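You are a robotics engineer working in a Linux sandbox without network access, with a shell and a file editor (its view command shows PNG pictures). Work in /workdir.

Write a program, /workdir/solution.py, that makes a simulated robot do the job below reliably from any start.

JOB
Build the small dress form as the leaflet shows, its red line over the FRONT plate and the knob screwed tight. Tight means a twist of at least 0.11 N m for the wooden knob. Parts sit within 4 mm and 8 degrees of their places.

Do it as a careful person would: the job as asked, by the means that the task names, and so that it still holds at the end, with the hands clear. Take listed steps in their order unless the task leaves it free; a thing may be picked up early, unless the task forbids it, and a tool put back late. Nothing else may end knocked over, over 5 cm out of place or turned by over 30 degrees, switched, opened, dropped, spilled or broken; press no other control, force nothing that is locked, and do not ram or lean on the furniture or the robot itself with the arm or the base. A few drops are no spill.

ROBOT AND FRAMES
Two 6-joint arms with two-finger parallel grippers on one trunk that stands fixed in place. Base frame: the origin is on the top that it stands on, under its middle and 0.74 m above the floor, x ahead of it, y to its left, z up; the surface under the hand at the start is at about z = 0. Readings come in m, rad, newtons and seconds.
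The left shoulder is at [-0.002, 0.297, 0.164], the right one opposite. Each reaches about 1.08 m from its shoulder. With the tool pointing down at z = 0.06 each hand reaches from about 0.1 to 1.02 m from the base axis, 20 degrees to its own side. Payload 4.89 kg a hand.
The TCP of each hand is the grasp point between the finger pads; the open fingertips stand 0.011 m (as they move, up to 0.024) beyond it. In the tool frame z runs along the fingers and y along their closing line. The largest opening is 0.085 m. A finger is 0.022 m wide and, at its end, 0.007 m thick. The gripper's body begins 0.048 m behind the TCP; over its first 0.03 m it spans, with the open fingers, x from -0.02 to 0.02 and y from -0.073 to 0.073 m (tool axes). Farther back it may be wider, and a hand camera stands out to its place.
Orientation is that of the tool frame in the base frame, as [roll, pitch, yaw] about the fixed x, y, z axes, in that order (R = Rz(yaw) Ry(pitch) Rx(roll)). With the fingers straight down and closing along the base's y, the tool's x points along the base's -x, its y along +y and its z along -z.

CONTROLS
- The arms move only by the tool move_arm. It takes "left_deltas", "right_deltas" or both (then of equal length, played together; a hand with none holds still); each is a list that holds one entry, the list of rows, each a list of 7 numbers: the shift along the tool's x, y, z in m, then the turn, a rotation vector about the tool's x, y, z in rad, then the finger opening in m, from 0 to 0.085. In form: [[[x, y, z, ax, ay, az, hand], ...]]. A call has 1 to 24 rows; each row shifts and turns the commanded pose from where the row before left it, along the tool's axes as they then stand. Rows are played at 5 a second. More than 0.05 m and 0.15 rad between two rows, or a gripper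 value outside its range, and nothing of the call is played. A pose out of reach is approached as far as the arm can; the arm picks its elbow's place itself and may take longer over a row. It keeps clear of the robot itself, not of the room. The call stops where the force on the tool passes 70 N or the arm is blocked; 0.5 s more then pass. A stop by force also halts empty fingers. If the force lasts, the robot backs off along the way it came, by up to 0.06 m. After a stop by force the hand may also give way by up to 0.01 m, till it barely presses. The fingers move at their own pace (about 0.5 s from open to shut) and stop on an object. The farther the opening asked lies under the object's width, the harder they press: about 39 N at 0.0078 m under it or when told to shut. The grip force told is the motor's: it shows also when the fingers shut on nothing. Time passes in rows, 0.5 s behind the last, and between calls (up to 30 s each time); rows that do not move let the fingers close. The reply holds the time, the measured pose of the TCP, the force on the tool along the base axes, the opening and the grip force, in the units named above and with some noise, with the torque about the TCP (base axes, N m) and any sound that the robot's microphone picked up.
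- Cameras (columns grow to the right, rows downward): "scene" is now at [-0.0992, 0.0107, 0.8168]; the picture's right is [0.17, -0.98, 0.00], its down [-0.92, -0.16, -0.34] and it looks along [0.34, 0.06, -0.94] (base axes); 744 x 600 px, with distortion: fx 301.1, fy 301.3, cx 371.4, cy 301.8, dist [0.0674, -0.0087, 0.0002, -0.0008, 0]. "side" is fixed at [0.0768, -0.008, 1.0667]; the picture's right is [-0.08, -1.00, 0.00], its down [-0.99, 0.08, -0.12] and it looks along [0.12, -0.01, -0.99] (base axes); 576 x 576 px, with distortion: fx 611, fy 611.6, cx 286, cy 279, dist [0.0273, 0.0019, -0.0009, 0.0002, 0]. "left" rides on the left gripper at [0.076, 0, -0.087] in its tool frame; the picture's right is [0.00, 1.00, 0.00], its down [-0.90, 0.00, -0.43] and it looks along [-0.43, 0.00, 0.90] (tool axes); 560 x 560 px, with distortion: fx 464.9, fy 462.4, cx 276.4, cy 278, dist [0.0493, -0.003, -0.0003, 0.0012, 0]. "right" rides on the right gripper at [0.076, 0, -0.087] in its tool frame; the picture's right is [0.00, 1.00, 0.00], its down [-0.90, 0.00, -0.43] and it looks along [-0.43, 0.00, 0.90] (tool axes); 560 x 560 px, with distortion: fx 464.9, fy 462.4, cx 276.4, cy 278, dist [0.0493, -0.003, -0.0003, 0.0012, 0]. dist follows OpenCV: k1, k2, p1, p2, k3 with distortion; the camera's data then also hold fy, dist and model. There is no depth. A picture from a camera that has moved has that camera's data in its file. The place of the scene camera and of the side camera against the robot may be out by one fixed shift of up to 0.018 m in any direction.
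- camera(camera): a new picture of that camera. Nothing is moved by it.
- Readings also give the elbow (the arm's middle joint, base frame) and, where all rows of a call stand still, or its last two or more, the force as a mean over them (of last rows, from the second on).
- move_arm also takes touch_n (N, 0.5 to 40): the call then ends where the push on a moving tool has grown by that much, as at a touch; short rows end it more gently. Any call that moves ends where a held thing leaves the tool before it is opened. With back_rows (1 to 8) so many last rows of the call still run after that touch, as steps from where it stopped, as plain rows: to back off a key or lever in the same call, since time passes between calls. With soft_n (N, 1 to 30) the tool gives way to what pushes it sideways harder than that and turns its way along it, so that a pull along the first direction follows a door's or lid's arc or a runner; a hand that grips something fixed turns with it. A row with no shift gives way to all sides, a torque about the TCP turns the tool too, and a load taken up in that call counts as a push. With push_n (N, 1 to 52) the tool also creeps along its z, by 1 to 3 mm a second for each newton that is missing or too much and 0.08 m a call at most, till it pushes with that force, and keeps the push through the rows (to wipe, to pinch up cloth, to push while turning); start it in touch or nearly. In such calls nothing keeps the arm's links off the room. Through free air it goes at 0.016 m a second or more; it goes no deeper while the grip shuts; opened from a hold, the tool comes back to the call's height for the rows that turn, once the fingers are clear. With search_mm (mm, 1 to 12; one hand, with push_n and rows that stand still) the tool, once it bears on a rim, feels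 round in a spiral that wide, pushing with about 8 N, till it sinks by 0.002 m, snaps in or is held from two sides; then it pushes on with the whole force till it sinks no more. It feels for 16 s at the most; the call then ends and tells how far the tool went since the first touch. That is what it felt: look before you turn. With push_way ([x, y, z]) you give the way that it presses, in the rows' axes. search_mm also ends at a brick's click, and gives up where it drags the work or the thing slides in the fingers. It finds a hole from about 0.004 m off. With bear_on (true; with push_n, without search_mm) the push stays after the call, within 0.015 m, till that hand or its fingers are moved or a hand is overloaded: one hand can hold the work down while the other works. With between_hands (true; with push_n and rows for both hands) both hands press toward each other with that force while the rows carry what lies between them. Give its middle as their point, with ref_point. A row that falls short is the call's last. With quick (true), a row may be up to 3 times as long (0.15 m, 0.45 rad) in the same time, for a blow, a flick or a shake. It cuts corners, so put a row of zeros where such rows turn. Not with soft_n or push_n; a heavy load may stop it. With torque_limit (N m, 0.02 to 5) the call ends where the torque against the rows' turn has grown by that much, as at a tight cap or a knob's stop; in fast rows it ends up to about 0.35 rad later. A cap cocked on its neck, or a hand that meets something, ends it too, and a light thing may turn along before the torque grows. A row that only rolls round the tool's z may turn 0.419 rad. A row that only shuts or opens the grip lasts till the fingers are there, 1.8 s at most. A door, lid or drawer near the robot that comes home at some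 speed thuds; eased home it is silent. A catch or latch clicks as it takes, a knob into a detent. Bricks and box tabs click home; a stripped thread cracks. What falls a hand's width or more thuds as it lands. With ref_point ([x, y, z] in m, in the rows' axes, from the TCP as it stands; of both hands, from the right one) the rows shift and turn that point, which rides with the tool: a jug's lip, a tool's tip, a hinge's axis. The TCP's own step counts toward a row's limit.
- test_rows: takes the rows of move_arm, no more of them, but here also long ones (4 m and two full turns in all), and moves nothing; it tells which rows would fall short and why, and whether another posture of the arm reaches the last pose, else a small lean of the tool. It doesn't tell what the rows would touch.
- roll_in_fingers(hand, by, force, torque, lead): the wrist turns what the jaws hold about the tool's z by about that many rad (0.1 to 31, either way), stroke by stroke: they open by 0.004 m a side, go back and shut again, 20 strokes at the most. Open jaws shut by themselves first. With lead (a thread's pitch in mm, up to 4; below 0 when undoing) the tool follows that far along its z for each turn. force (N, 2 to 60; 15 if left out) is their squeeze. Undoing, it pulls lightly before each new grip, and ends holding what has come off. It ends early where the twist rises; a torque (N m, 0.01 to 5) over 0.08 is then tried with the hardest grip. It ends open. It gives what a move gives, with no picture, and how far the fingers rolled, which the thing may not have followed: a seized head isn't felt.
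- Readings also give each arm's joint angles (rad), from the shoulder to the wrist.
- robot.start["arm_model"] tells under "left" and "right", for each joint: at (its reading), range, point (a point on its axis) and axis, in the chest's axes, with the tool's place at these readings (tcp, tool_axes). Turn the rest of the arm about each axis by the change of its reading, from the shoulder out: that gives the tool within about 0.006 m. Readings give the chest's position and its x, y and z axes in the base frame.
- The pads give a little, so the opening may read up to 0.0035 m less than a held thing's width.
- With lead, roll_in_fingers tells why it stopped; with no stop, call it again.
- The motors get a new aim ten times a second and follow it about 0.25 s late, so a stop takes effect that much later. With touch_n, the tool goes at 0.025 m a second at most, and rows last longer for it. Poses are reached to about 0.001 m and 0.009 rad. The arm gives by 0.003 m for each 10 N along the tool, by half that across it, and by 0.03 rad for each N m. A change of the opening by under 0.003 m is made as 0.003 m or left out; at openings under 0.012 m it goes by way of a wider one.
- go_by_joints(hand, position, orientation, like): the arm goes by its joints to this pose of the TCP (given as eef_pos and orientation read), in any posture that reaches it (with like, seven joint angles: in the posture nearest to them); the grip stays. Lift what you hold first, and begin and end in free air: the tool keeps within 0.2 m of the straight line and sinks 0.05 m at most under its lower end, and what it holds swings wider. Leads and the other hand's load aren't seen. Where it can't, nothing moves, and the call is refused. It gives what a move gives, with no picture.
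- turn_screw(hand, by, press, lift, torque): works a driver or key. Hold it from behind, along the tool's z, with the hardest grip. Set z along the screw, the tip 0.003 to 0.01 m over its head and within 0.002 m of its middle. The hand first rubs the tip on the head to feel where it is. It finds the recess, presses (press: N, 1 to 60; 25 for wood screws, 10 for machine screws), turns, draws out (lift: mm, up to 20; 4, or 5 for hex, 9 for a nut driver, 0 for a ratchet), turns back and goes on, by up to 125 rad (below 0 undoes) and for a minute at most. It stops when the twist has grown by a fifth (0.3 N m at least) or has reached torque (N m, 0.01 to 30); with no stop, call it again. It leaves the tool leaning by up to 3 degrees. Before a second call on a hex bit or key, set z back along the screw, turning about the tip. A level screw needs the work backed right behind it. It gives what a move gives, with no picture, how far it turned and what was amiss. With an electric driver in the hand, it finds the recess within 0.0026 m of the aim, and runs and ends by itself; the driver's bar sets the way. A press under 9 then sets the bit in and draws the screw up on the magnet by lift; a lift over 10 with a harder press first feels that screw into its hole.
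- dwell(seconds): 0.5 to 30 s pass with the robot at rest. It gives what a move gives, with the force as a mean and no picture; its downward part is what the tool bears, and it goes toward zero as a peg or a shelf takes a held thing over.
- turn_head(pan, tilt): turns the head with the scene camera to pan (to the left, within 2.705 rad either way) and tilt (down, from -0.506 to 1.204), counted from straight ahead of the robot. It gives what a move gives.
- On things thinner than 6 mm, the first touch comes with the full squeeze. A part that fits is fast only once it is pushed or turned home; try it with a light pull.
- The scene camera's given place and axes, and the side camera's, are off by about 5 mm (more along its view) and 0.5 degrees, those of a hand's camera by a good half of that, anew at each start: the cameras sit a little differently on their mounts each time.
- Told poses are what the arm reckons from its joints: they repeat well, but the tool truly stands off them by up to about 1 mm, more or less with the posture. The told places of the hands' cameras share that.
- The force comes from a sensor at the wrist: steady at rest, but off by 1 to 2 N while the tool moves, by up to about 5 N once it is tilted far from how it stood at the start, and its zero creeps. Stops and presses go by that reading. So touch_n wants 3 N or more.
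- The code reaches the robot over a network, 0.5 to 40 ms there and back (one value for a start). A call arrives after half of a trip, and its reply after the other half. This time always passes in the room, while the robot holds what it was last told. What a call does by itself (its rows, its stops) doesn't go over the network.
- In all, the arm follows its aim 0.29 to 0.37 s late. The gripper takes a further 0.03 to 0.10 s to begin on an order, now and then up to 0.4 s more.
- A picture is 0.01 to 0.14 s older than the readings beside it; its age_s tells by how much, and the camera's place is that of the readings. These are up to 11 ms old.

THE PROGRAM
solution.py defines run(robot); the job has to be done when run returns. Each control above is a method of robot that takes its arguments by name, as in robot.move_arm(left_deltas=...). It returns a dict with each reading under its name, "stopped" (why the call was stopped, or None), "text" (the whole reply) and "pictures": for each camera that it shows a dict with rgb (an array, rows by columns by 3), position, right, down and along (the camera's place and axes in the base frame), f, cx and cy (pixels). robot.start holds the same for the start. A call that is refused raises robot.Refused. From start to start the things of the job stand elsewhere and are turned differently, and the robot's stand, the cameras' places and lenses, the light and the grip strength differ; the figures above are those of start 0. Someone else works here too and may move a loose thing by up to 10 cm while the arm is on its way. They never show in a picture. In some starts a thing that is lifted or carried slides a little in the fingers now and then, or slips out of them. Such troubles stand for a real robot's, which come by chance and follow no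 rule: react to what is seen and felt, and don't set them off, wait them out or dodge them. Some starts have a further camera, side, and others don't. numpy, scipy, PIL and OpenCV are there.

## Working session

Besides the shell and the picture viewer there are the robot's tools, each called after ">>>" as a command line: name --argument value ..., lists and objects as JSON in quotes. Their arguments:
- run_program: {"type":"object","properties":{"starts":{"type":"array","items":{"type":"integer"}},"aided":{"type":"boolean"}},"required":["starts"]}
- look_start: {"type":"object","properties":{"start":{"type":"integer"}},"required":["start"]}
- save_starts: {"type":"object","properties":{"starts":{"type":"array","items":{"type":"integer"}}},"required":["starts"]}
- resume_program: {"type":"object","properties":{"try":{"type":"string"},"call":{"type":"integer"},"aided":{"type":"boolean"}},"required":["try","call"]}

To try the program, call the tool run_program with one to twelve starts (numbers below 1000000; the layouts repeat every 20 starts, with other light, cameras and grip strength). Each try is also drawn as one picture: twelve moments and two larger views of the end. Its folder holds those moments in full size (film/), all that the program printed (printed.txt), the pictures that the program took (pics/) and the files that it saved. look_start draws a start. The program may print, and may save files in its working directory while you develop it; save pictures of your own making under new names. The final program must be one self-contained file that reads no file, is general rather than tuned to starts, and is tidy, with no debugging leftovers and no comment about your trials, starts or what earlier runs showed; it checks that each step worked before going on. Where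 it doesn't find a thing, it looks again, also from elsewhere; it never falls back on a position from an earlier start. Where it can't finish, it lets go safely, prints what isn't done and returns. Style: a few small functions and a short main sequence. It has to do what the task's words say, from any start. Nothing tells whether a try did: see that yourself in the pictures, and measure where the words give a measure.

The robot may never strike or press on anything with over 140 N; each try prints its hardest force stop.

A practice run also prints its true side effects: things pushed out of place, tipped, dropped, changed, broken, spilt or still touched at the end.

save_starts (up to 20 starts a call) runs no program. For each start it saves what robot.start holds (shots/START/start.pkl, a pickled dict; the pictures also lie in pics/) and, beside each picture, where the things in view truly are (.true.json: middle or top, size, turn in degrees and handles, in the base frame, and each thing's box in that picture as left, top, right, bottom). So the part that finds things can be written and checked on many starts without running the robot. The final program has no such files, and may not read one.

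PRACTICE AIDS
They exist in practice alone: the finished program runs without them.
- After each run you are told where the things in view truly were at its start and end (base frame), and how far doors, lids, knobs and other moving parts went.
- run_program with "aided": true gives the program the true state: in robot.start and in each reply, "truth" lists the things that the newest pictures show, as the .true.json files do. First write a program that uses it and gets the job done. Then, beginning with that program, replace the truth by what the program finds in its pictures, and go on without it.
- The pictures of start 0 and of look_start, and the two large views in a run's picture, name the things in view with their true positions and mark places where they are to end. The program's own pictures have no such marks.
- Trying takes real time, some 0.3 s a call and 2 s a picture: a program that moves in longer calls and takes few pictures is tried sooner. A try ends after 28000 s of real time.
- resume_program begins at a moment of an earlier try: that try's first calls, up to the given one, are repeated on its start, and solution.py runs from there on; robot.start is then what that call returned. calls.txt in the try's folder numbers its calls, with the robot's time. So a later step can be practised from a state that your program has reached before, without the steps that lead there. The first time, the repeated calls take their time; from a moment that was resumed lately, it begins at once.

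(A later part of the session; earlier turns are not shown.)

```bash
                    pads = shift(z=height * MM) @ pointing(*np.radians([heading, tilt])) @ shift(z=-short * MM)
                    yield pads, 20 + short


def span_between(points, pads, margin=0.0):
    """How far the points reach toward the one and the other pad."""
    x, y, z = placed(inv(pads), points).T
    inside = y[(abs(x) < 0.011 + margin) & (z > -0.028 - margin) & (z < 0.009 + margin)]
    return np.array([inside.min(initial=1), inside.max(initial=-1)])


@cache
def grips(name):
    """The poses of the tool in the part's frame by which it can be held, the widths and the costs."""
    points, rows = surface(name), []
    tree = cKDTree(points)
    for pads, cost in [*usual_holds(name), *other_holds(name)]:
        span = span_between(points, pads)
        width = round(span[1] - span[0], 3)
        if 0.008 < width < WIDEST - 0.006:
            tool = pads @ shift(0, span.mean(), 0.009 - tip_reach(width))
            taper = np.diff(span_between(points, pads, 0.002) - span_between(points, pads, -0.003))[0]
            hand = hand_beads(width + 0.002)
            if cost < 20 or taper < 0.005 and (tree.query(placed(tool, hand[:, :3]))[0] > hand[:, 3] - 0.001).all():
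                rows.append((tool, width, cost + 1000 * taper * (cost >= 20)))
    return [np.array(column) for column in zip(*rows)]


def room_for(rig, hand, name, tools, widths, rise):
    """For each tool pose the room that the arm has in coming there from behind and in rising from it."""
    stations = [tools @ shift(z=-BACK), tools] + [shift(z=z) @ tools for z in np.linspace(0, rise, 4)[1:]]
    joints = joints_for(hand, np.stack(stations, 1)).reshape(len(tools), -1, 6)
    solids, room = rig.solids(without=[name]), np.zeros(len(tools))
    for i in np.nonzero(abs(np.diff(joints, axis=1)).max((1, 2)) < 0.7)[0]:
        on_tool = np.r_[hand_beads(min(widths[i] + PLAY, WIDEST), 0.008), hand_beads(widths[i], 0.008)]
        gaps = clearance(hand, joints[i], on_tool, solids)
        room[i] = (gaps.min() > 0.0095) * np.minimum(gaps, 0.03).mean()
    return room


def merits(rig, name, pose, among, rise=LIFT):
    """By hand and grip, how well the part can be taken from this pose or brought to it; zero where it can't."""
    tools, widths, costs = grips(kind(name))
    tools, table = pose @ tools, np.zeros((len(HANDS), len(tools)))
    handy = (tools[:, 2, 2] < 0.1) & (abs(tools[:, 2, 1]) < 0.6)
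    for row, hand, chosen in zip(table, HANDS, (among + table > 0) & handy):
        if chosen.any():
            row[chosen] = room_for(rig, hand, name, tools[chosen], widths[chosen], rise)
    return table * 0.95 ** costs


def seats(rig, name):
    """The poses, in the frame of its base, in which the part may end."""
    part = PARTS[kind(name)]
    poses = turn("z", np.arange(part.turns) * 2 * PI / part.turns) @ shift(z=part.seat * MM)
    if kind(name) == "arm":
        taken = [seat[0, 3] for other, seat in rig.done.items() if kind(other) == "arm"]
        return [pose for pose in poses @ shift(x=58.4 * MM) if all(pose[0, 3] * x < 0 for x in taken)]
    return list(poses)


def free_places(rig, name, rests):
    """Poses, in no order, in which the part could rest on the bare table."""
    for k, (x, y, yaw) in enumerate(rig.random.uniform([0.12, -0.42, 0], [0.45, 0.42, 2 * PI], (1200, 3))):
        pose = shift(x, y) @ turn("z", yaw) @ rests[k % len(rests)]
        part = part_beads(name, pose)
        if gap_to_solids(part[None, :, :3], part[:, 3], rig.solids(without=[name]) + MAST)[0] > 0.02:
            yield pose


def stopovers(rig, name, taking, rests, putting=None):
    """Some free places to which the part can be brought, and from which it gets on, with the merits of the grips."""
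    offers = []
    for place in free_places(rig, name, rests):
        onward = 1 if putting is None else (merits(rig, name, place, putting) * putting).max()
        there = merits(rig, name, place, taking * onward)
        if there.any():
            offers.append((taking * there * onward, place, False))
        if len(offers) == 10:
            break
    return offers


def options(rig, name):
    """Lists of offers, the most direct first: merits by hand and grip, where to go, and whether that is the seat."""
    part, pose, usual = PARTS[kind(name)], rig.poses[name], grips(kind(name))[2] < 20

    def putting(among):
        return [(merits(rig, name, rig.poses[part.base] @ seat, among, part.depth * MM + HOVER), seat)
                for seat in seats(rig, name)]

    usual_putting = putting(usual)
    for among in (usual, ~usual):
        taking = merits(rig, name, pose, among)
        if among is usual or name not in STANDING:
            yield [(taking * table, seat, True) for table, seat in (usual_putting if among is usual else putting(taking))]
        if name in STANDING and taking.any():
            yield stopovers(rig, name, taking, [np.eye(4)], np.max([table for table, _ in usual_putting], 0))
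    if taking.any():
        yield stopovers(rig, name, taking, [lying(name, 90, roll) for roll in range(0, 360, 15)])


def plan(rig, name, whim):
    """The hand, the number of the grip, where to go and whether that is the seat; whim varies the choice."""
    for offers in options(rig, name):
        table = np.array([offer[0] * [[1 + 0.1 * (hand == rig.hand)] for hand in HANDS] for offer in offers])
        log("plan", name, len(offers), (table > 0).sum())
        if table.any():
            table *= 1 + whim * rig.random.random(table.shape)
            offer, hand, grip = np.unravel_index(np.argmax(table), table.shape)
            return HANDS[hand], grip, *offers[offer][1:]
    raise Mishap("no grip suits")

E
cat > src/g_find.py <<'E'

# ---------------------------------------------------------------------------------------------- finding the things

SEEN = 0.55                 # the least support of a thing that is really there
ON_TABLE = np.array([4 * MM, 4 * MM, 0.5 * MM, 0.004, 0.004, 0.04])
LOOSE = np.array([4 * MM, 4 * MM, 4 * MM, 0.15, 0.15, 0.15])
SPINNING = np.array([0.5 * MM, 0.5 * MM, 0.5 * MM, 0.005, 0.005, 0.25])
IN_HAND = np.array([2.5 * MM, 1 * MM, 2.5 * MM, 0.01, 0.06, 0.015])
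WOBBLE = np.array([1.5 * MM, 1.5 * MM, 0.6 * MM, 0.015, 0.015, 0.025])
SEATED = np.array([3 * MM, 3 * MM, 3 * MM, 0.02, 0.02, 0.04])
OVERVIEW = [np.array([0.25, y, 0]) for y in (-0.25, 0, 0.25)]
SPOTS = [np.array([x, y, 0]) for x in (0.08, 0.26, 0.44, 0.6) for y in np.arange(-0.45, 0.46, 0.18)]


def relocate(rig, views, name, slack):
    """Corrects the known pose of a thing from the views; tells whether it is there."""
    pose, score = locate(views, name, rig.poses[name], slack, shift(*middle(name, rig.poses[name])))
    log("relocate", name, to_twist(inv(rig.poses[name]) @ pose) * 1000, score)
    if score > SEEN:
        rig.poses[name] = pose
    return score > SEEN


def best_of(views, name, poses, slack):
    """The one of these rough poses that fits best, corrected, and its score."""
    fits = [fit(views, name, pose, slack, shift(*middle(name, pose)), reaches=(14, 9, 6, 4, 2.5, 2))[0] for pose in poses]
    scores = [support(views, name, pose) + 0.15 * red_line(views, name, pose) for pose in fits]
    return fits[np.argmax(scores)], max(scores)


def inspect(rig, name):
    """Looks closely at a part that is known only roughly; tells whether it is there."""
    views = rig.look_at(middle(name, rig.poses[name]), 0.18, 3, (28, 14, 42, -25), through=[name])
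    centre = shift(*middle(name, np.eye(4)))
    turned_over = [rig.poses[name] @ centre @ turn("z", spin) @ turn("x", flip) @ inv(centre)
                   for spin in (0, PI) for flip in (0, PI)]
    fits = [locate(views, name, pose, LOOSE, shift(*middle(name, pose)))[0] for pose in turned_over]
    fits = [locate(views, name, pose, SPINNING, pose)[0] for pose in fits]
    rig.poses[name], score = best_of(views, name, fits, LOOSE)
    log("inspect", name, to_twist(rig.poses[name]) * 1000, score)
    return score > SEEN + 0.05


def is_vacant(rig, name, pose):
    part = part_beads(name, pose)
    return gap_to_solids(part[None, :, :3], 0 * part[:, 3], rig.solids(without=[name]) + MAST)[0] > -0.002


def hunt(rig, name):
    """Searches the table for a lost part, from where it was last known outward."""
    last = middle(name, rig.lost[name]) * [1, 1, 0]
    rests = [lying(name, tilt, roll) for tilt in range(0, 360, 30) for roll in (0, 90)]
    for spot in [last] + sorted(SPOTS, key=lambda other: norm(other - last)):
        try:
            views = rig.look_at(spot + 0.03 * UP, 0.3, 2, (14, 0, -15, 28), through=rig.poses)
        except Mishap:
            continue
        poses = [pose for pose in search(views, name, spot + 0.004 * UP, 0.11, rests, 40) if is_vacant(rig, name, pose)]
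        pose, score = best_of(views, name, poses[:16], LOOSE) if poses else (None, 0)
        log("hunt", name, spot, len(poses), score, pose if pose is None else to_twist(pose) * 1000)
        if score > SEEN - 0.1:
            rig.poses[name] = pose
            if inspect(rig, name):
                del rig.lost[name]
                return
            del rig.poses[name]
    raise Mishap("it is nowhere to be seen")


def is_there(rig, name):
    """Looks at a thing where it is thought to be, and if need be again from other sides."""
    point = middle(name, rig.poses[name])
    return (relocate(rig, rig.look_at(point, 0.18, through=[name]), name, ON_TABLE)
            or relocate(rig, rig.look_at(point, 0.2, 2, (28, 14, 42), through=[name]), name, ON_TABLE))


def find(rig, name):
    if name in rig.poses and not is_there(rig, name):
        rig.lost[name] = rig.poses.pop(name)
    if name in rig.lost:
        hunt(rig, name)


def calibrate(rig, hand):
    """Finds how the hand's camera sits on its mount, from views of the foot from several sides."""
    foot = rig.poses["foot"]
    views = rig.look_at(placed(foot, 0.03 * UP), 0.16, 4, (28, 0, 14, -15, 40), [hand], ["foot"])
    rig.poses["foot"], rig.corrections[hand] = fit(views, "foot", foot, ON_TABLE * [1, 1, 0, 0, 0, 1], foot,
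                                                   reaches=(20, 14, 10, 7, 5, 3, 2),
                                                   camera_slack=[3 * MM] * 3 + [0.006] * 3)
    log("calibrate", hand, len(views), to_twist(rig.corrections[hand]) * 1000, to_twist(rig.poses["foot"]) * 1000)


def clear_the_view(rig):
    """Raises both hands over everything on the table and parks them."""
    rig.unseen = UNSEEN
    for rig.hand in HANDS:
        rig.slide(shift(z=max(0.295 - rig.tool[2, 3], 0)) @ rig.tool)
    in_the_way = {hand: clearance(hand, joint_line(rig.joints[hand], PARKED[hand]), hand_beads(WIDEST), [], rig.joints)
                  for hand in HANDS}
    for rig.hand in sorted(HANDS, key=lambda hand: -in_the_way[hand].min()):
        rig.park()


def nominal(rig, name):
    """Where a built-in part is if the pole stands straight."""
    return rig.poses[name] if name == "foot" else nominal(rig, PARTS[kind(name)].base) @ rig.done[name]


def locate_base(rig, views, name):
    """Corrects the pose of what a part goes onto, and of all that is built with it."""
    slack = ON_TABLE / 2 if name == "foot" else WOBBLE
    pose, score = locate(views, name, nominal(rig, name), slack, rig.poses["foot"] @ shift(z=0.025))
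    log("base", name, to_twist(inv(nominal(rig, name)) @ pose) * 1000, score)
    if score < SEEN:
        raise Mishap(f"the {name} is not where it was")
    change = pose @ inv(rig.poses[name])
    for other in {name, *rig.done}:
        rig.poses[other] = change @ rig.poses[other]


def locate_in_hand(rig, view, name):
    pose, score = locate([view], name, rig.tool @ rig.held[name], IN_HAND, rig.tool @ shift(z=0.012))
    if score < SEEN + 0.15:
        pose, score = locate([view], name, pose, 3 * IN_HAND, rig.tool @ shift(z=0.012))
    if kind(name) == "arm":
        pose, score = locate([view], name, pose, SPINNING / 2, pose)
    log("in hand", name, to_twist(inv(rig.tool @ rig.held[name]) @ pose) * 1000, score)
    if score > SEEN - 0.1:
        rig.held[name] = inv(rig.tool) @ pose
        view.screens[name] = placed(pose, shape_of(name).faces)


def is_seated(rig, name, seat):
    """Looks from two sides whether the part sits in this seat, and notes where it is."""
    pose = settled(name, nominal(rig, PARTS[kind(name)].base) @ seat)
    rig.poses[name] = pose
    rig.lost.pop(name, None)
    views = rig.look_at(middle(name, pose), 0.18, 2, (42, 28, 55), through=[name, "pole"])
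    if not relocate(rig, views, name, SEATED):
        return False
    miss = to_twist(inv(pose) @ rig.poses[name])
    log("seated", name, miss * 1000, red_line(views, name, rig.poses[name]))
    return norm(miss[:2]) < 0.01 and abs(miss[2]) < 0.003 and norm(miss[3:5]) < 0.1

E
cat > src/h_job.py <<'E'

# ---------------------------------------------------------------------------------------------------------- the job

STEPS = ("pole", "dish", "column", "hip", "waist", "bust", "neck plate", "knob", "first arm", "second arm")
NUDGES = [(0, 0), (0, 0), (1.2, 0), (-1.2, 0), (0, 1.2), (0, -1.2), (2.5, 0), (-2.5, 0)]
TWISTS = np.radians([0, 5, -5, 10, -10, 15, -15])
TIGHT = 0.15


def withdraw(rig):
    """Opens the fingers a little and backs away."""
    rig.held.clear()
    rig.set_opening(rig.gap + PLAY)
    rig.feel(rig.tool @ shift(z=-BACK), 0.005, 10)


def take(rig, name, hand, grip):
    in_part, width = (column[grip] for column in grips(kind(name))[:2])
    log("take", name, hand, to_twist(in_part) * 1000, width)
    rig.use(hand)
    rig.set_opening(width + PLAY)
    rig.reach(rig.poses[name] @ in_part @ shift(z=-BACK))
    if not relocate(rig, [rig.snap()], name, ON_TABLE / 2):
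        raise Mishap("it is not where it was")
    rig.feel(rig.poses[name] @ in_part, 0.004, 5)
    if (inv(rig.tool) @ rig.poses[name] @ in_part)[2, 3] > 0.004:
        rig.feel(rig.tool @ shift(z=-BACK), 0.005, 10)
        raise Mishap("the fingers met something")
    unloaded = rig.reading("force")[2]
    rig.set_opening(width - 0.012)
    log("gap", rig.gap, rig.reading("grasp_force"), rig.reading("force"))
    if abs(rig.gap - width) > 0.005:
        withdraw(rig)
        raise Mishap("the fingers missed it")
    gripped, pose = rig.tool, rig.poses.pop(name)
    rig.held[name] = inv(gripped) @ pose
    if kind(name) == "arm" and pose[2, 2] > 0.99:
        rig.slide(pose @ inv(HANGING) @ inv(rig.held[name]))
    if rig.feel(shift(z=LIFT) @ rig.tool, 0.004, 15) or unloaded - rig.reading("force")[2] > 4:
        rig.feel(gripped, 0.002, 15)
        rig.poses[name] = pose
        withdraw(rig)
        raise Mishap("it did not come free")
    log("lifted", rig.gap, unloaded - rig.reading("force")[2])


def set_down(rig, name, place):
    rig.reach(shift(z=LIFT) @ place @ inv(rig.held[name]))
    locate_in_hand(rig, rig.snap(), name)
    rig.feel(shift(z=0.008) @ place @ inv(rig.held[name]), 0.004)
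    touched = rig.feel(shift(z=-0.008) @ place @ inv(rig.held[name]), force=5)
    log("set down", touched, to_twist(inv(place) @ rig.tool @ rig.held[name]) * 1000)
    rig.poses[name] = shift(z=place[2, 3] - (rig.tool @ rig.held[name])[2, 3]) @ rig.tool @ rig.held[name]
    withdraw(rig)


def tool_over(rig, name, seat, height, x=0.0, y=0.0, twist=0.0):
    """The pose of the tool that holds the part so high over its seat, nudged and twisted."""
    base = rig.poses[PARTS[kind(name)].base]
    return base @ seat @ shift(x * MM, y * MM, height) @ turn("z", twist) @ inv(rig.held[name])


def height_over(rig, name, seat):
    return (inv(rig.poses[PARTS[kind(name)].base] @ seat) @ rig.tool @ rig.held[name])[2, 3]


def aim(rig, name, seat):
    """Brings the part over its seat, looking at both on the way, first from where the one can't hide the other."""
    part = PARTS[kind(name)]
    above = tool_over(rig, name, seat, part.depth * MM + HOVER)
    level = unit(np.cross(UP, above[:3, 1]))
    aside = shift(*np.array([0.06 * level, 0.05 * above[:3, 1], -0.05 * above[:3, 1], 0 * level]).T) @ above
    rig.reach(aside[np.argmax(rig.has_room(aside) + 0.5 * np.eye(4)[3])])
    views = [rig.snap()]
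    locate_in_hand(rig, views[0], name)
    locate_base(rig, views, part.base)
    rig.reach(tool_over(rig, name, seat, part.depth * MM + 0.035))
    rig.feel(tool_over(rig, name, seat, part.depth * MM + 0.012), 0.005)
    views.append(rig.snap())
    locate_in_hand(rig, views[1], name)
    locate_base(rig, views, part.base)


def start_onto(rig, name, seat, nudge):
    """Feels whether the part goes onto its base; where it only catches part of the way, tries small twists."""
    depth = PARTS[kind(name)].depth * MM
    for twist in TWISTS:
        rig.feel(tool_over(rig, name, seat, min(height_over(rig, name, seat), depth) + 0.004, *nudge, twist), 0.003)
        touched = rig.feel(tool_over(rig, name, seat, max(depth - 0.018, 0.003), *nudge, twist))
        height = height_over(rig, name, seat)
        log("try", nudge, twist, touched, height * 1000, rig.reading("force"))
        if not touched or height < (depth - 0.0015 if name == "knob" else 0.004):
            rig.held[name] = rig.held[name] @ turn("z", -twist)
            return True
        if height > depth - 0.004:
            break
    rig.feel(tool_over(rig, name, seat, depth + 0.012, *nudge, twist), 0.003, 15)
    return False


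def screw_tight(rig):
    rig.held.clear()
    for _ in range(5):
        rig.now = rig.robot.roll_in_fingers(hand=rig.hand, by=20, force=30, torque=TIGHT, lead=1.25)
        log("rolled", rig.now.get("fingers rolled"), rig.now["stopped"], rig.tool[:3, 3] * 1000)
        if "torque asked for" in str(rig.now["stopped"]):
            return True
    return False


def put_on(rig, name, seat):
    """Puts the held part into its seat and lets go; tells whether it felt right."""
    for k, nudge in enumerate(NUDGES):
        if k % 3 < 2:
            aim(rig, name, seat)
        if start_onto(rig, name, seat, nudge):
            break
    else:
        raise Mishap("it would not go on")
    if name == "knob":
        is_fast = screw_tight(rig)
    else:
        rig.feel(tool_over(rig, name, seat, 0.004), 0.004, 12)
        is_fast = rig.feel(tool_over(rig, name, seat, -0.006))
        log("seat", is_fast, height_over(rig, name, seat) * 1000, rig.reading("force"))
    rig.poses[name] = settled(name, rig.poses[PARTS[kind(name)].base] @ seat)
    withdraw(rig)
    return is_fast or name != "knob"


def put_aside(rig, name):
    """Lays the held part on a free place of the table."""
    rests = [np.eye(4)] * 24 * (name in STANDING) + [lying(name, 90, roll) for roll in range(0, 360, 15)]
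    for place in free_places(rig, name, rests):
        tool = place @ inv(rig.held[name])
        if room_for(rig, rig.hand, name, tool[None], [rig.gap], LIFT)[0]:
            return set_down(rig, name, place)
    raise Mishap("there is no room to put it down")


def build_in(rig, name):
    """Brings one part into its place, by as many tries as it takes, within reason."""
    failures, trouble = 0, "it does not sit in its place"
    for _ in range(10):
        try:
            if rig.held:
                put_aside(rig, name)
            find(rig, name)
            hand, grip, end, is_seat = plan(rig, name, whim=min(failures, 1))
            take(rig, name, hand, grip)
            if not is_seat:
                set_down(rig, name, end)
            elif put_on(rig, name, end) and is_seated(rig, name, end):
                rig.done[name] = shift(*end[:3, 3]) if name == "pole" else end
                rig.poses[name] = settled(name, nominal(rig, name))
                return
        except Mishap as mishap:
            failures, trouble = failures + 1, mishap
            log("MISHAP", mishap)
            if name in rig.lost:
                withdraw(rig)
    raise Mishap(trouble)


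def run(robot):
    rig = Rig(robot)
    clear_the_view(rig)
    survey(rig)
    for name in STEPS:
        log("=====", name, rig.now["time"])
        build_in(rig, name)
    rig.park()
E
cat > aid_survey.py <<'E'
def survey(rig):
    views=[v for spot in OVERVIEW for v in rig.look_at(spot,0.52)]
    rig.park(); P=true_poses(rig.robot.camera(camera='scene')['truth']); rig.unseen=[]
    if 'stand board' not in P: P['stand board']=P['dish']@shift(-.0347,-.0451,-.014)
    if 'body board' not in P: P['body board']=P['hip']@shift(.052,.0525,-.008)
    rig.poses={k:P[k] for k in('foot','leaflet','stand board','body board')}
    for b in PEGS: rig.poses.update({k:P[b]@T for k,T in on_pegs(b).items()})
    for hand in sorted(HANDS,key=lambda h:h!=rig.hand): calibrate(rig,hand)
E
cat > tplan.py <<'E'
import sys,time,pickle
from m import *
import m
from tr import truth
m.log=lambda *a:None
def setup(n):
    class R: start=pickle.load(open(f'../shots/{n}/start.pkl','rb'))
    rig=Rig(R); P=true_poses(truth(n))
    P['stand board']=P['dish']@shift(-.0347,-.0451,-.014)
    if 'body board' not in P: P['body board']=P['hip']@shift(.052,.0525,-.008)
    rig.poses={k:P[k] for k in('foot','leaflet','stand board','body board')}
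    for b in PEGS: rig.poses.update({k:P[b]@T for k,T in on_pegs(b).items()})
    if n%20==0: rig.poses['bust']=P['bust']
    return rig
def solve(rig,name,out):
    try:
      for k in range(4):
        hand,g,seat,final=plan(rig,name,0); rig.hand=hand; G=grips(kind(name)); grip=G[0][g]; T=rig.poses[name]@grip
        out.append('%s %s%d/%d%s'%(name[:4],hand[0],np.degrees(np.arctan2(-T[0,1],T[1,1]))%360,round(np.degrees(np.arctan2(grip[2,0],-grip[2,2]))),'*' if G[2][g]>=20 else ''))
        if final: return seat
        rig.poses[name]=seat; out[-1]+=' >%.2f,%.2f%s'%(*seat[:2,3],'L' if seat[2,2]<.5 else '')
    except Mishap: pass
    out.append(name[:5]+' XXXX'); return seats(rig,name)[0]
if __name__=='__main__':
  for n in map(int,sys.argv[1:]):
    rig=setup(n); out=[]; t=time.time()
    for name in STEPS:
        seat=solve(rig,name,out); rig.done[name]=shift(*seat[:3,3]) if name=='pole' else seat; rig.poses[name]=settled(name,nominal(rig,name))
    print(n,'|'.join(out),'%.0fs'%(time.time()-t),flush=True)
E
./mk.sh aid_survey.py guard.py; python3 -c "
from m import *
import time
for k in PARTS:
    t=time.time(); G=grips(k); print(k,len(surface(k)),(G[2]<20).sum(),len(G[2]),np.unique(G[1][G[2]<20]),np.unique(G[1]),'%.1fs'%(time.time()-t))
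"; export OMP_NUM_THREADS=1 OPENBLAS_NUM_THREADS=1; (python3 tplan.py 0 1 2 3 4 5 6 7 8 9 > /tmp/a.txt &  python3 tplan.py 10 11 12 13 14 15 16 17 18 19 > /tmp/b.txt; wait); cat /tmp/a.txt /tmp/b.txt | cut -d'|' -f2-
```

```text
pole 856 8 788 [0.01] [0.01] 0.3s
dish 1248 48 1520 [0.058] [0.055 0.056 0.057 0.058] 0.4s
column 1520 48 1552 [0.028] [0.026 0.027 0.028] 0.4s
hip 1596 20 630 [0.054] [0.045 0.046 0.048 0.049 0.05  0.051 0.052 0.053 0.054 0.068 0.069 0.07  0.074 0.076 0.077 0.078] 0.2s
waist 1122 20 372 [0.043] [0.041 0.042 0.043 0.044 0.062 0.064 0.065 0.066] 0.1s
bust 2766 40 652 [0.025 0.026] [0.025 0.026 0.028 0.046 0.048 0.049 0.052 0.053 0.054 0.068 0.069 0.07  0.071 0.072 0.073 0.074 0.075] 0.3s
neck plate 464 32 1376 [0.03] [0.028 0.029 0.03 ] 0.3s
knob 1280 16 1504 [0.027] [0.025 0.026 0.027] 0.5s
arm 1944 20 2900 [0.021] [0.016 0.017 0.018 0.019 0.02  0.021 0.025 0.026 0.027 0.028 0.029] 1.1s
dish r348/-37|colu l101/-37|hip l92/-36|wais r92/30|bust r3/-75* >0.42,-0.41L|bust r46/-90* >0.33,-0.34L|bust r257/-90* >0.40,-0.34L|bust r80/-90* >0.26,0.34L|bust XXXX|neck r191/0|knob l281/0|firs l106/0|seco l77/0 337s
dish r346/-45|colu l121/-37|hip l83/-36|wais r263/-36|bust l263/0|neck r76/0|knob l76/0|firs l97/0|seco l248/0 7s
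dish l213/-45|colu l101/-37|hip l265/15 >0.43,0.38|hip l237/-36|wais r265/-36|bust l265/0|neck r191/0|knob l348/0|firs l99/0|seco l250/0 9s
dish r211/-37|colu l76/-37|hip l269/15 >0.33,0.41|hip l265/-36|wais r269/-45|bust l269/0|neck r189/0|knob l189/0|firs l74/0|seco l254/0 7s
dish r348/-37|colu l78/-37|hip l272/15 >0.33,0.41|hip l265/-36|wais r272/-45|bust l272/0|neck l56/-12|knob l348/0|firs l77/0|seco l257/0 9s
dish r262/-37|colu l82/-37|hip l275/15 >0.37,0.29|hip r5/-36|wais r275/-36|bust l95/0|neck r82/0|knob l15/0|firs l80/0|seco l80/0 8s
dish r213/-37|colu l101/-37|hip l269/15 >0.38,0.36|hip l244/-36|wais r89/55|bust l89/0|neck r191/0|knob l348/0|firs l74/0|seco l254/0 7s
dish r348/-37|colu l78/-37|hip l284/15 >0.33,0.41|hip l265/-36|wais l284/-12 >0.35,0.29|wais l259/-36|bust l284/0|neck r191/0|knob l11/0|firs l89/0|seco l89/0 9s
dish r209/-37|colu l97/-37|hip l263/15 >0.33,0.41|hip l265/-36|wais l263/-12 >0.35,0.29|wais l259/-36|bust l263/0|neck l119/-12|knob l277/0|firs l97/0|seco l248/0 8s
dish r233/-37|colu l98/-37|hip l91/-22 >0.38,0.36|hip l244/-36|wais r271/-36|bust r91/0|neck r98/0|knob l98/0|firs l105/0|seco l76/0 8s
dish r349/-37|colu r147/-37|hip l92/-22 >0.36,0.35|hip l167/-36|wais r272/-36|bust l272/0|neck r102/0|knob l102/0|firs l77/0|seco l77/0 15s
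dish r123/-45|colu l101/-37|hip l88/-22 >0.33,0.41|hip l85/-31|wais r268/-36|bust l268/0|neck r191/0|knob l348/0|firs l102/0|seco l73/0 7s
dish r348/-37|colu r146/-37|hip l271/15 >0.33,0.41|hip l265/-36|wais r271/-45|bust l91/0|neck l56/-12|knob l281/0|firs l76/0|seco l256/0 8s
dish r348/-37|colu l101/-37|hip r297/-36 >0.13,-0.21|hip l156/-36|wais l297/-36|bust l297/0|neck r78/0|knob l191/0|firs l102/0|seco l102/0 8s
dish r213/-37|colu l101/-37|hip l272/15 >0.38,0.36|hip l244/-36|wais r92/55|bust l92/0|neck r191/0|knob l348/0|firs l77/0|seco l257/0 8s
dish l213/-37|colu l101/-37|hip r264/-31|wais r264/-45|bust l264/0|neck r78/0|knob l281/0|firs l98/0|seco l249/0 6s
dish r211/-37|colu l99/-37|hip l291/0 >0.35,0.37|hip l179/-36|wais r291/-45|bust l291/0|neck r99/0|knob l99/0|firs l125/0|seco l96/0 7s
dish r348/-37|colu l101/-37|hip l91/-22 >0.36,0.35|hip l167/-36|wais r271/-36|bust l91/0|neck r191/0|knob l348/0|firs l76/0|seco l256/0 7s
dish r211/-37|colu l99/-37|hip l87/-22 >0.38,0.36|hip l244/-31|wais r267/-36|bust l267/0|neck r76/0|knob l346/0|firs l101/0|seco l252/0 7s
dish r258/-37|colu r168/-37|hip r259/-22 >0.33,0.41|hip l265/-36|wais r259/-36 >0.40,0.38|wais l213/-36|bust l259/0|neck r191/0|knob l348/0|firs l93/0|seco l93/0 8s
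```

```bash
cd /workdir/dev; ls -la . src; wc -l src/*; cat mk.sh; cat src/a_geometry.py src/b_shapes.py
```

```text
.:
total 312
drwxr-xr-x 4 agent agent  4096 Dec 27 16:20 .
drwxr-xr-x 7 agent agent  4096 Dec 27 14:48 ..
-rw-r--r-- 1 agent agent  2142 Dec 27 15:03 P1.pkl
-rw-r--r-- 1 agent agent  2572 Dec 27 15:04 P2.pkl
-rw-r--r-- 1 agent agent  1357 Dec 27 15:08 P3.pkl
-rw-r--r-- 1 agent agent  2111 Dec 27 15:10 P4.pkl
-rw-r--r-- 1 agent agent  2079 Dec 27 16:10 aid.py
-rw-r--r-- 1 agent agent   566 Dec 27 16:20 aid_survey.py
-rw-r--r-- 1 agent agent  1574 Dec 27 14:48 base0.py
-rw-r--r-- 1 agent agent   781 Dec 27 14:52 cam0.py
-rw-r--r-- 1 agent agent  3415 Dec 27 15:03 devfit.py
-rw-r--r-- 1 agent agent  3603 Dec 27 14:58 drv.py
-rw-r--r-- 1 agent agent   669 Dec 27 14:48 e1.py
-rw-r--r-- 1 agent agent   193 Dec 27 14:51 e2.py
-rw-r--r-- 1 agent agent  1064 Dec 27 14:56 e3.py
-rw-r--r-- 1 agent agent  2654 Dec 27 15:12 e4.py
-rw-r--r-- 1 agent agent  1046 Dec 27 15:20 e5.py
-rw-r--r-- 1 agent agent  2033 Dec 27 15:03 f1.py
-rw-r--r-- 1 agent agent  2251 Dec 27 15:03 f2.py
-rw-r--r-- 1 agent agent  1415 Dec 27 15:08 f3.py
-rw-r--r-- 1 agent agent   860 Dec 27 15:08 f3b.py
-rw-r--r-- 1 agent agent  1796 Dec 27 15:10 f4.py
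-rw-r--r-- 1 agent agent   635 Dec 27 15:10 f4b.py
-rw-r--r-- 1 agent agent   932 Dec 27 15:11 f5.py
-rw-r--r-- 1 agent agent  1971 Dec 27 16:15 fb.py
-rw-r--r-- 1 agent agent  2885 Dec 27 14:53 feas.py
-rw-r--r-- 1 agent agent 24176 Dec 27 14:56 feas.txt
-rw-r--r-- 1 agent agent   214 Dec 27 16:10 guard.py
-rw-r--r-- 1 agent agent   356 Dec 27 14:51 kin0.py
-rw-r--r-- 1 agent agent  3312 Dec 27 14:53 kin1.py
-rw-r--r-- 1 agent agent 63907 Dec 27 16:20 m.py
-rwxr-xr-x 1 agent agent   103 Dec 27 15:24 mk.sh
-rw-r--r-- 1 agent agent   560 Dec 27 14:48 mont.py
-rw-r--r-- 1 agent agent  2923 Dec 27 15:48 r.py
-rw-r--r-- 1 agent agent   731 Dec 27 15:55 res.py
-rw-r--r-- 1 agent agent  1999 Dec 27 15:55 rv.py
-rw-r--r-- 1 agent agent   582 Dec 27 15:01 show.py
drwxr-xr-x 2 agent agent  4096 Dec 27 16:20 src
drwxr-xr-x 2 agent agent  4096 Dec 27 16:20 src_v1
-rw-r--r-- 1 agent agent   151 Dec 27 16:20 sub.py
-rw-r--r-- 1 agent agent   261 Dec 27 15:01 t.py
-rw-r--r-- 1 agent agent  1660 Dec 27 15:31 t2.py
-rw-r--r-- 1 agent agent  1005 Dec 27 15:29 t3.py
-rw-r--r-- 1 agent agent  1014 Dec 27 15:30 t4.py
-rw-r--r-- 1 agent agent  1158 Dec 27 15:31 t5.py
-rw-r--r-- 1 agent agent   922 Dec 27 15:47 t6.py
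-rw-r--r-- 1 agent agent   737 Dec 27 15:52 t7.py
-rw-r--r-- 1 agent agent   986 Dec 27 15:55 t8.py
-rw-r--r-- 1 agent agent   918 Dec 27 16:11 t9.py
-rw-r--r-- 1 agent agent  1453 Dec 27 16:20 tplan.py
-rw-r--r-- 1 agent agent   234 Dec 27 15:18 tr.py
-rw-r--r-- 1 agent agent  4341 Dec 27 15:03 vis1.py
-rw-r--r-- 1 agent agent  4729 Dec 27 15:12 world1.py
-rw-r--r-- 1 agent agent   507 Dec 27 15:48 x1.py
-rw-r--r-- 1 agent agent  1770 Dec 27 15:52 x2.py
-rw-r--r-- 1 agent agent  1040 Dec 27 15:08 z.py

src:
total 80
drwxr-xr-x 2 agent agent  4096 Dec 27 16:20 .
drwxr-xr-x 4 agent agent  4096 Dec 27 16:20 ..
-rw-r--r-- 1 agent agent  2171 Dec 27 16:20 a_geometry.py
-rw-r--r-- 1 agent agent  7991 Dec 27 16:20 b_shapes.py
-rw-r--r-- 1 agent agent  9294 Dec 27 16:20 c_arms.py
-rw-r--r-- 1 agent agent 11797 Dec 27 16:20 d_vision.py
-rw-r--r-- 1 agent agent  7796 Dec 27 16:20 e_rig.py
-rw-r--r-- 1 agent agent  8461 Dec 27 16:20 f_plan.py
-rw-r--r-- 1 agent agent  7093 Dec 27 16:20 g_find.py
-rw-r--r-- 1 agent agent  7225 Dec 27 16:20 h_job.py
   70 src/a_geometry.py
  165 src/b_shapes.py
  178 src/c_arms.py
  211 src/d_vision.py
  151 src/e_rig.py
  165 src/f_plan.py
  145 src/g_find.py
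  172 src/h_job.py
 1257 total
#!/bin/bash
cd /workdir/dev; cat src/?_*.py > m.py; cat aid.py >> m.py; cat m.py "$@" > ../solution.py
"""Builds the small dress form: pole, dish, column, hip, waist, bust, neck plate, knob and the two arms.

Every thing is found by fitting the outline of its shape to pictures from a hand camera. Poses are 4 x 4 matrices;
a thing's own frame has z up and its front toward -y. One hand works at a time while the other is parked.
"""
from dataclasses import dataclass
from functools import cache

import cv2
import numpy as np
from numpy.linalg import inv, norm
from scipy.spatial import cKDTree
from scipy.spatial.transform import Rotation

MM = 0.001
PI = np.pi
UP = np.array([0.0, 0.0, 1.0])


class Mishap(Exception):
    """A step did not go as planned."""


# ------------------------------------------------------------------------------------------------------------ poses

def shift(x=0.0, y=0.0, z=0.0):
    offset = np.stack(np.broadcast_arrays(x, y, z), -1)
    pose = np.zeros(offset.shape[:-1] + (4, 4)) + np.eye(4)
    pose[..., :3, 3] = offset
    return pose


def turn(axis, angle):
    i, j = {"x": (1, 2), "y": (2, 0), "z": (0, 1)}[axis]
    pose = np.zeros(np.shape(angle) + (4, 4)) + np.eye(4)
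    pose[..., i, i] = pose[..., j, j] = np.cos(angle)
    pose[..., j, i], pose[..., i, j] = np.sin(angle), -np.sin(angle)
    return pose


def from_twist(twist):
    """The pose for a shift followed by a rotation vector."""
    pose = shift(*twist.T[:3])
    pose[..., :3, :3] = Rotation.from_rotvec(twist[..., 3:]).as_matrix()
    return pose


def to_twist(pose):
    return np.r_[pose[:3, 3], Rotation.from_matrix(pose[:3, :3]).as_rotvec()]


def between(start, end, step, angle=0.12):
    """Poses along the straight way from start to end, the end included."""
    twist = to_twist(inv(start) @ end)
    count = max(1, int(np.ceil(max(norm(twist[:3]) / step, norm(twist[3:]) / angle))))
    return [start @ from_twist(twist * (k + 1) / count) for k in range(count)]


def placed(pose, points):
    return points @ pose[:3, :3].T + pose[:3, 3]


def placed_in_each(poses, points):
    return points @ poses[:, :3, :3].transpose(0, 2, 1) + poses[:, None, :3, 3]


def unit(vectors):
    return vectors / (norm(vectors, axis=-1, keepdims=True) + 1e-12)


# ---------------------------------------------------------------------------------------- shapes, measures in mm

@dataclass
class Shape:
    edges: np.ndarray       # both ends and the normals of the two faces that meet there
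    sharp: np.ndarray       # edges that show even where they are no outline
    faces: np.ndarray       # triangles

    def __add__(self, other):
        return Shape(*map(np.concatenate, zip(vars(self).values(), vars(other).values())))

    def moved(self, pose):
        edges = np.concatenate([placed(pose, self.edges[:, :2]), self.edges[:, 2:] @ pose[:3, :3].T], 1)
        return Shape(edges, self.sharp, placed(pose, self.faces))


def ring(a, z, b=None, y=0.0, power=2.0, count=32):
    angle = (np.arange(count) + 0.5) * 2 * PI / count
    c, s = np.cos(angle), np.sin(angle)
    size = (abs(c) ** power + abs(s) ** power) ** (-1 / power)
    return np.c_[a * size * c, y + (b or a) * size * s, z + 0 * angle] * MM


def oblong(a, z, b=None, x=0.0, y=0.0):
    return (np.array([[1, 1, 0], [-1, 1, 0], [-1, -1, 0], [1, -1, 0]]) * [a, b or a, 0] + [x, y, z]) * MM


def loft(*rings):
    """The closed body through rings that are listed from the bottom outward and up."""
    a = np.array([0 * rings[0] + rings[0].mean(0), *rings, 0 * rings[0] + rings[-1].mean(0)])
    b = np.roll(a, -1, 1)
    n = unit(np.cross(b[1:] - a[:-1], a[1:] - b[:-1]))
    edges = np.r_[np.stack([a[1:-1], b[1:-1], n[:-1], n[1:]], 2),
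                  np.stack([a[1:-2], a[2:-1], n[1:-1], np.roll(n[1:-1], 1, 1)], 2)].reshape(-1, 4, 3)
    faces = np.r_[np.stack([a[1:-1], b[1:-1], b[2:]], 2), np.stack([a[:-2], b[1:-1], a[1:-1]], 2)]
    return Shape(edges, (edges[:, 2] * edges[:, 3]).sum(1) < 0.72, faces.reshape(-1, 3, 3))


def turned(*profile, count=32):
    return loft(*[ring(radius, z, count=count) for radius, z in profile])


def padded(*profile, chest=()):
    rings = [ring(a, z, b, y, 2.4 if a > 15 else 2) for a, b, y, z in profile]
    for points, swell in zip(rings, chest):
        points[:, 1] -= swell * MM * (points[:, 1] < 0) * np.exp(-((abs(points[:, 0]) / MM - 15) / 9) ** 2)
    return loft(*rings)


def block(a, b, bottom, top, x=0.0, y=0.0):
    return loft(oblong(a, bottom, b, x, y), oblong(a, top, b, x, y))


def mark(outline, normal=UP):
    """A closed line on a flat face."""
    edges = np.stack([outline, np.roll(outline, -1, 0), 0 * outline + normal, 0 * outline + normal], 1)
    return Shape(edges, np.ones(len(edges), bool), np.zeros((0, 3, 3)))


def bore(bottom, top):
    return mark(oblong(5.3, top)) + mark(oblong(5.3, bottom), -UP)


def bracket(x, y, top):
    return block(4.3, 8.8, top - 14, top, x, y) + mark(oblong(1.8, top, 6.3, x, y))


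def box(a, b, bottom, top, x=0.0, y=0.0, lean=0.0):
    """A solid to keep clear of: its pose and half sizes. With b = 0 it is a cylinder."""
    middle = shift(x * MM, y * MM, (bottom + top) / 2 * MM)
    return middle @ turn("x", lean), np.array([a, b, (top - bottom) / 2]) * MM


SHAPES = {
    "leaflet": loft(oblong(210, 0, 96.5), oblong(210, 265, 1, y=37.5)),
    "stand board": block(105, 100, 0, 8) + block(11.9, 11.9, 8, 33.6, -68.2, 62),
    "body board": block(105, 100, 0, 8) + block(5.8, 38.9, 8, 134, 56.4, 53.2)
    + bracket(66.7, 28.3, 134) + bracket(66.7, 78.3, 134),
    "foot": turned((60, 0), (60, 7.1), (56.7, 10.6), (20, 13.2), count=48) + block(9.8, 9.8, 13.2, 37)
    + mark(oblong(5.15, 37)) + mark(oblong(16.3, 13.2, 5.4, y=-47.6)),
    "pole": loft(oblong(4, 0), oblong(5, 2), oblong(5, 233), oblong(4, 235)) + turned((4, 235), (4, 244.3), (3, 246)),
    "dish": turned((20, 0), (28.1, 3), (29.1, 14.1), (27.1, 14.1), (26.1, 6.1), (20, 5.1)) + bore(0, 5.1),
    "column": turned((13.9, 0), (14, 4.1), (10.7, 7), (13.6, 13.1), (14, 22.3), (13.4, 30.4), (9.6, 35.2), (14, 38.3),
                     (14, 42)) + bore(0, 42),
    "hip": padded((42.3, 25.8, 0.9, 0), (43.2, 27, 1.3, 12), (42.6, 26.8, 1.6, 24), (38.8, 24.8, 1.1, 38),
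                  (33.2, 21.9, 0, 50)) + bore(0, 50),
    "waist": padded((33.2, 21.9, 0, 0), (29.8, 20, 0, 8), (28.4, 19.6, 0, 14), (29.5, 20.1, 0, 20), (32.1, 21.4, 0, 28))
    + bore(0, 28),
    "bust": padded((32.2, 21.4, 0, 0), (34.9, 22.5, 0, 12), (36.5, 24, 0, 20), (37.5, 23, 0, 28), (38.4, 21, 0, 40),
                   (39.7, 16, 0.4, 50), (32.9, 14, 1, 57), (12.9, 13, 0, 64), (12.5, 12.5, 0, 76),
                   chest=(0, 3.5, 8.5, 7.5, 2))
    + bore(0, 76) + bracket(-42.7, 0, 48) + bracket(42.7, 0, 48),
    "neck plate": turned((14.4, 0), (15.05, 8.2), (13.1, 10)) + bore(0, 10),
    "knob": turned((10.9, 0), (10.9, 2.7), (10.3, 4.9), (13.2, 9.3), (13.6, 16), (13.4, 20), (11.5, 23.7), (5.8, 26.9),
                   (1, 28)),
    "arm": turned((5.1, -121), (6.9, -112), (8.4, -80), (9.45, -50), (10.6, -17), (9.6, -6.1), (6.05, 0), count=24)
    + block(4.6, 5.9, -8.3, -5.3, -12.6) + block(1.5, 5.9, -25, -8.3, -15.7),
}
SOLIDS = {
    "leaflet": [box(210, 4, -17, 283, y=-28, lean=-0.468), box(210, 4, -4, 270, y=65, lean=0.219),
                box(210, 55, 0, 120, y=25)],
    "stand board": [box(105, 100, 0, 8), box(12, 12, 8, 34, -68, 62), box(6, 6, 8, 30, 35, 45)]
    + [box(5, 5, 8, 22, x, y) for x, y in ((-68, -50), (0, -55), (66, -55))],
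    "body board": [box(105, 100, 0, 8), box(6, 39, 8, 134, 56.4, 53.2)]
    + [box(5, 5, 8, 24, x, y) for x, y in ((-52, -52), (52, -52), (-48, 48))],
    "foot": [box(60, 0, 0, 13), box(10, 10, 13, 37)],
    "pole": [box(5, 5, 0, 246)],
    "dish": [box(29, 0, 0, 14)],
    "column": [box(14, 0, 0, 42)],
    "hip": [box(42, 27, 0, 38, y=1), box(34, 22, 38, 50)],
    "waist": [box(32, 22, 0, 28)],
    "bust": [box(36, 27, 0, 48, y=-3), box(47, 9, 34, 48), box(34, 14, 48, 60), box(13, 0, 60, 76)],
    "neck plate": [box(15, 0, 0, 10)],
    "knob": [box(13.6, 0, 0, 28)],
    "arm": [box(10.6, 0, -122, 0)],
}
ROOM = [box(3000, 3000, -999, 0), box(3000, 500, 0, 3000, y=-1100), box(500, 3000, 0, 3000, x=1190),
        box(210, 620, 615, 1000, x=625), box(65, 20, 510, 620, 625, 355), box(65, 20, 510, 620, 625, -355)]
MAST = [box(47, 0, 0, 100), box(103, 22, 98, 126, x=-28), box(100, 140, 790, 1010, x=-160),
        (shift(-0.083, 0, 0.46) @ turn("y", -0.22), np.array([0.018, 0.018, 0.36]))]
UNSEEN = [box(250, 600, 0, 268, x=450), box(150, 200, 0, 268, x=50)]
HANGING = shift(-15.7 * MM, 0, -15 * MM) @ turn("y", 0.062) @ shift(15.7 * MM, 0, 15 * MM)
PEGS = {"stand board": {"pole": (-68, 62, 8), "dish": (34.7, 45.1, 14), "column": (-68, -50, 8),
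                        "neck plate": (0, -55, 8), "knob": (66, -55, 8)},
        "body board": {"hip": (-52, -52.5, 8), "waist": (52, -52, 8), "bust": (-48, 48.2, 8),
                       "first arm": (82.4, 78.3, 142.6), "second arm": (82.4, 28.3, 142.6)}}


def kind(name):
    return "arm" if name.endswith("arm") else name


def settled(name, pose):
    """How a part that is put in this pose comes to rest: an arm swings in on its hook."""
    return pose @ HANGING if kind(name) == "arm" else pose


def on_pegs(board):
    return {name: settled(name, shift(*np.multiply(place, MM))) for name, place in PEGS[board].items()}


@cache
def shape_of(name):
    """The shape of a thing; a "full" board is one with all its parts on it."""
    if name.startswith("full "):
        return sum((shape_of(part).moved(pose) for part, pose in on_pegs(name[5:]).items()), shape_of(name[5:]))
    return SHAPES[kind(name)]


@cache
def surface(name):
    return np.concatenate([np.linspace(a, b, int(norm(b - a) / 0.002) + 2)[:-1] for a, b in shape_of(name).edges[:, :2]])


def middle(name, pose):
    heights = surface(name)[:, 2]
    return placed(pose, UP * (heights.min() + heights.max()) / 2)


def lying(name, tilt, roll=0):
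    """The pose of a part that rests on the table with its middle over the origin; angles in degrees."""
    pose = turn("x", np.radians(tilt)) @ turn("z", np.radians(roll))
    return shift(*-middle(name, pose)[:2], -placed(pose, surface(name))[:, 2].min()) @ pose
```

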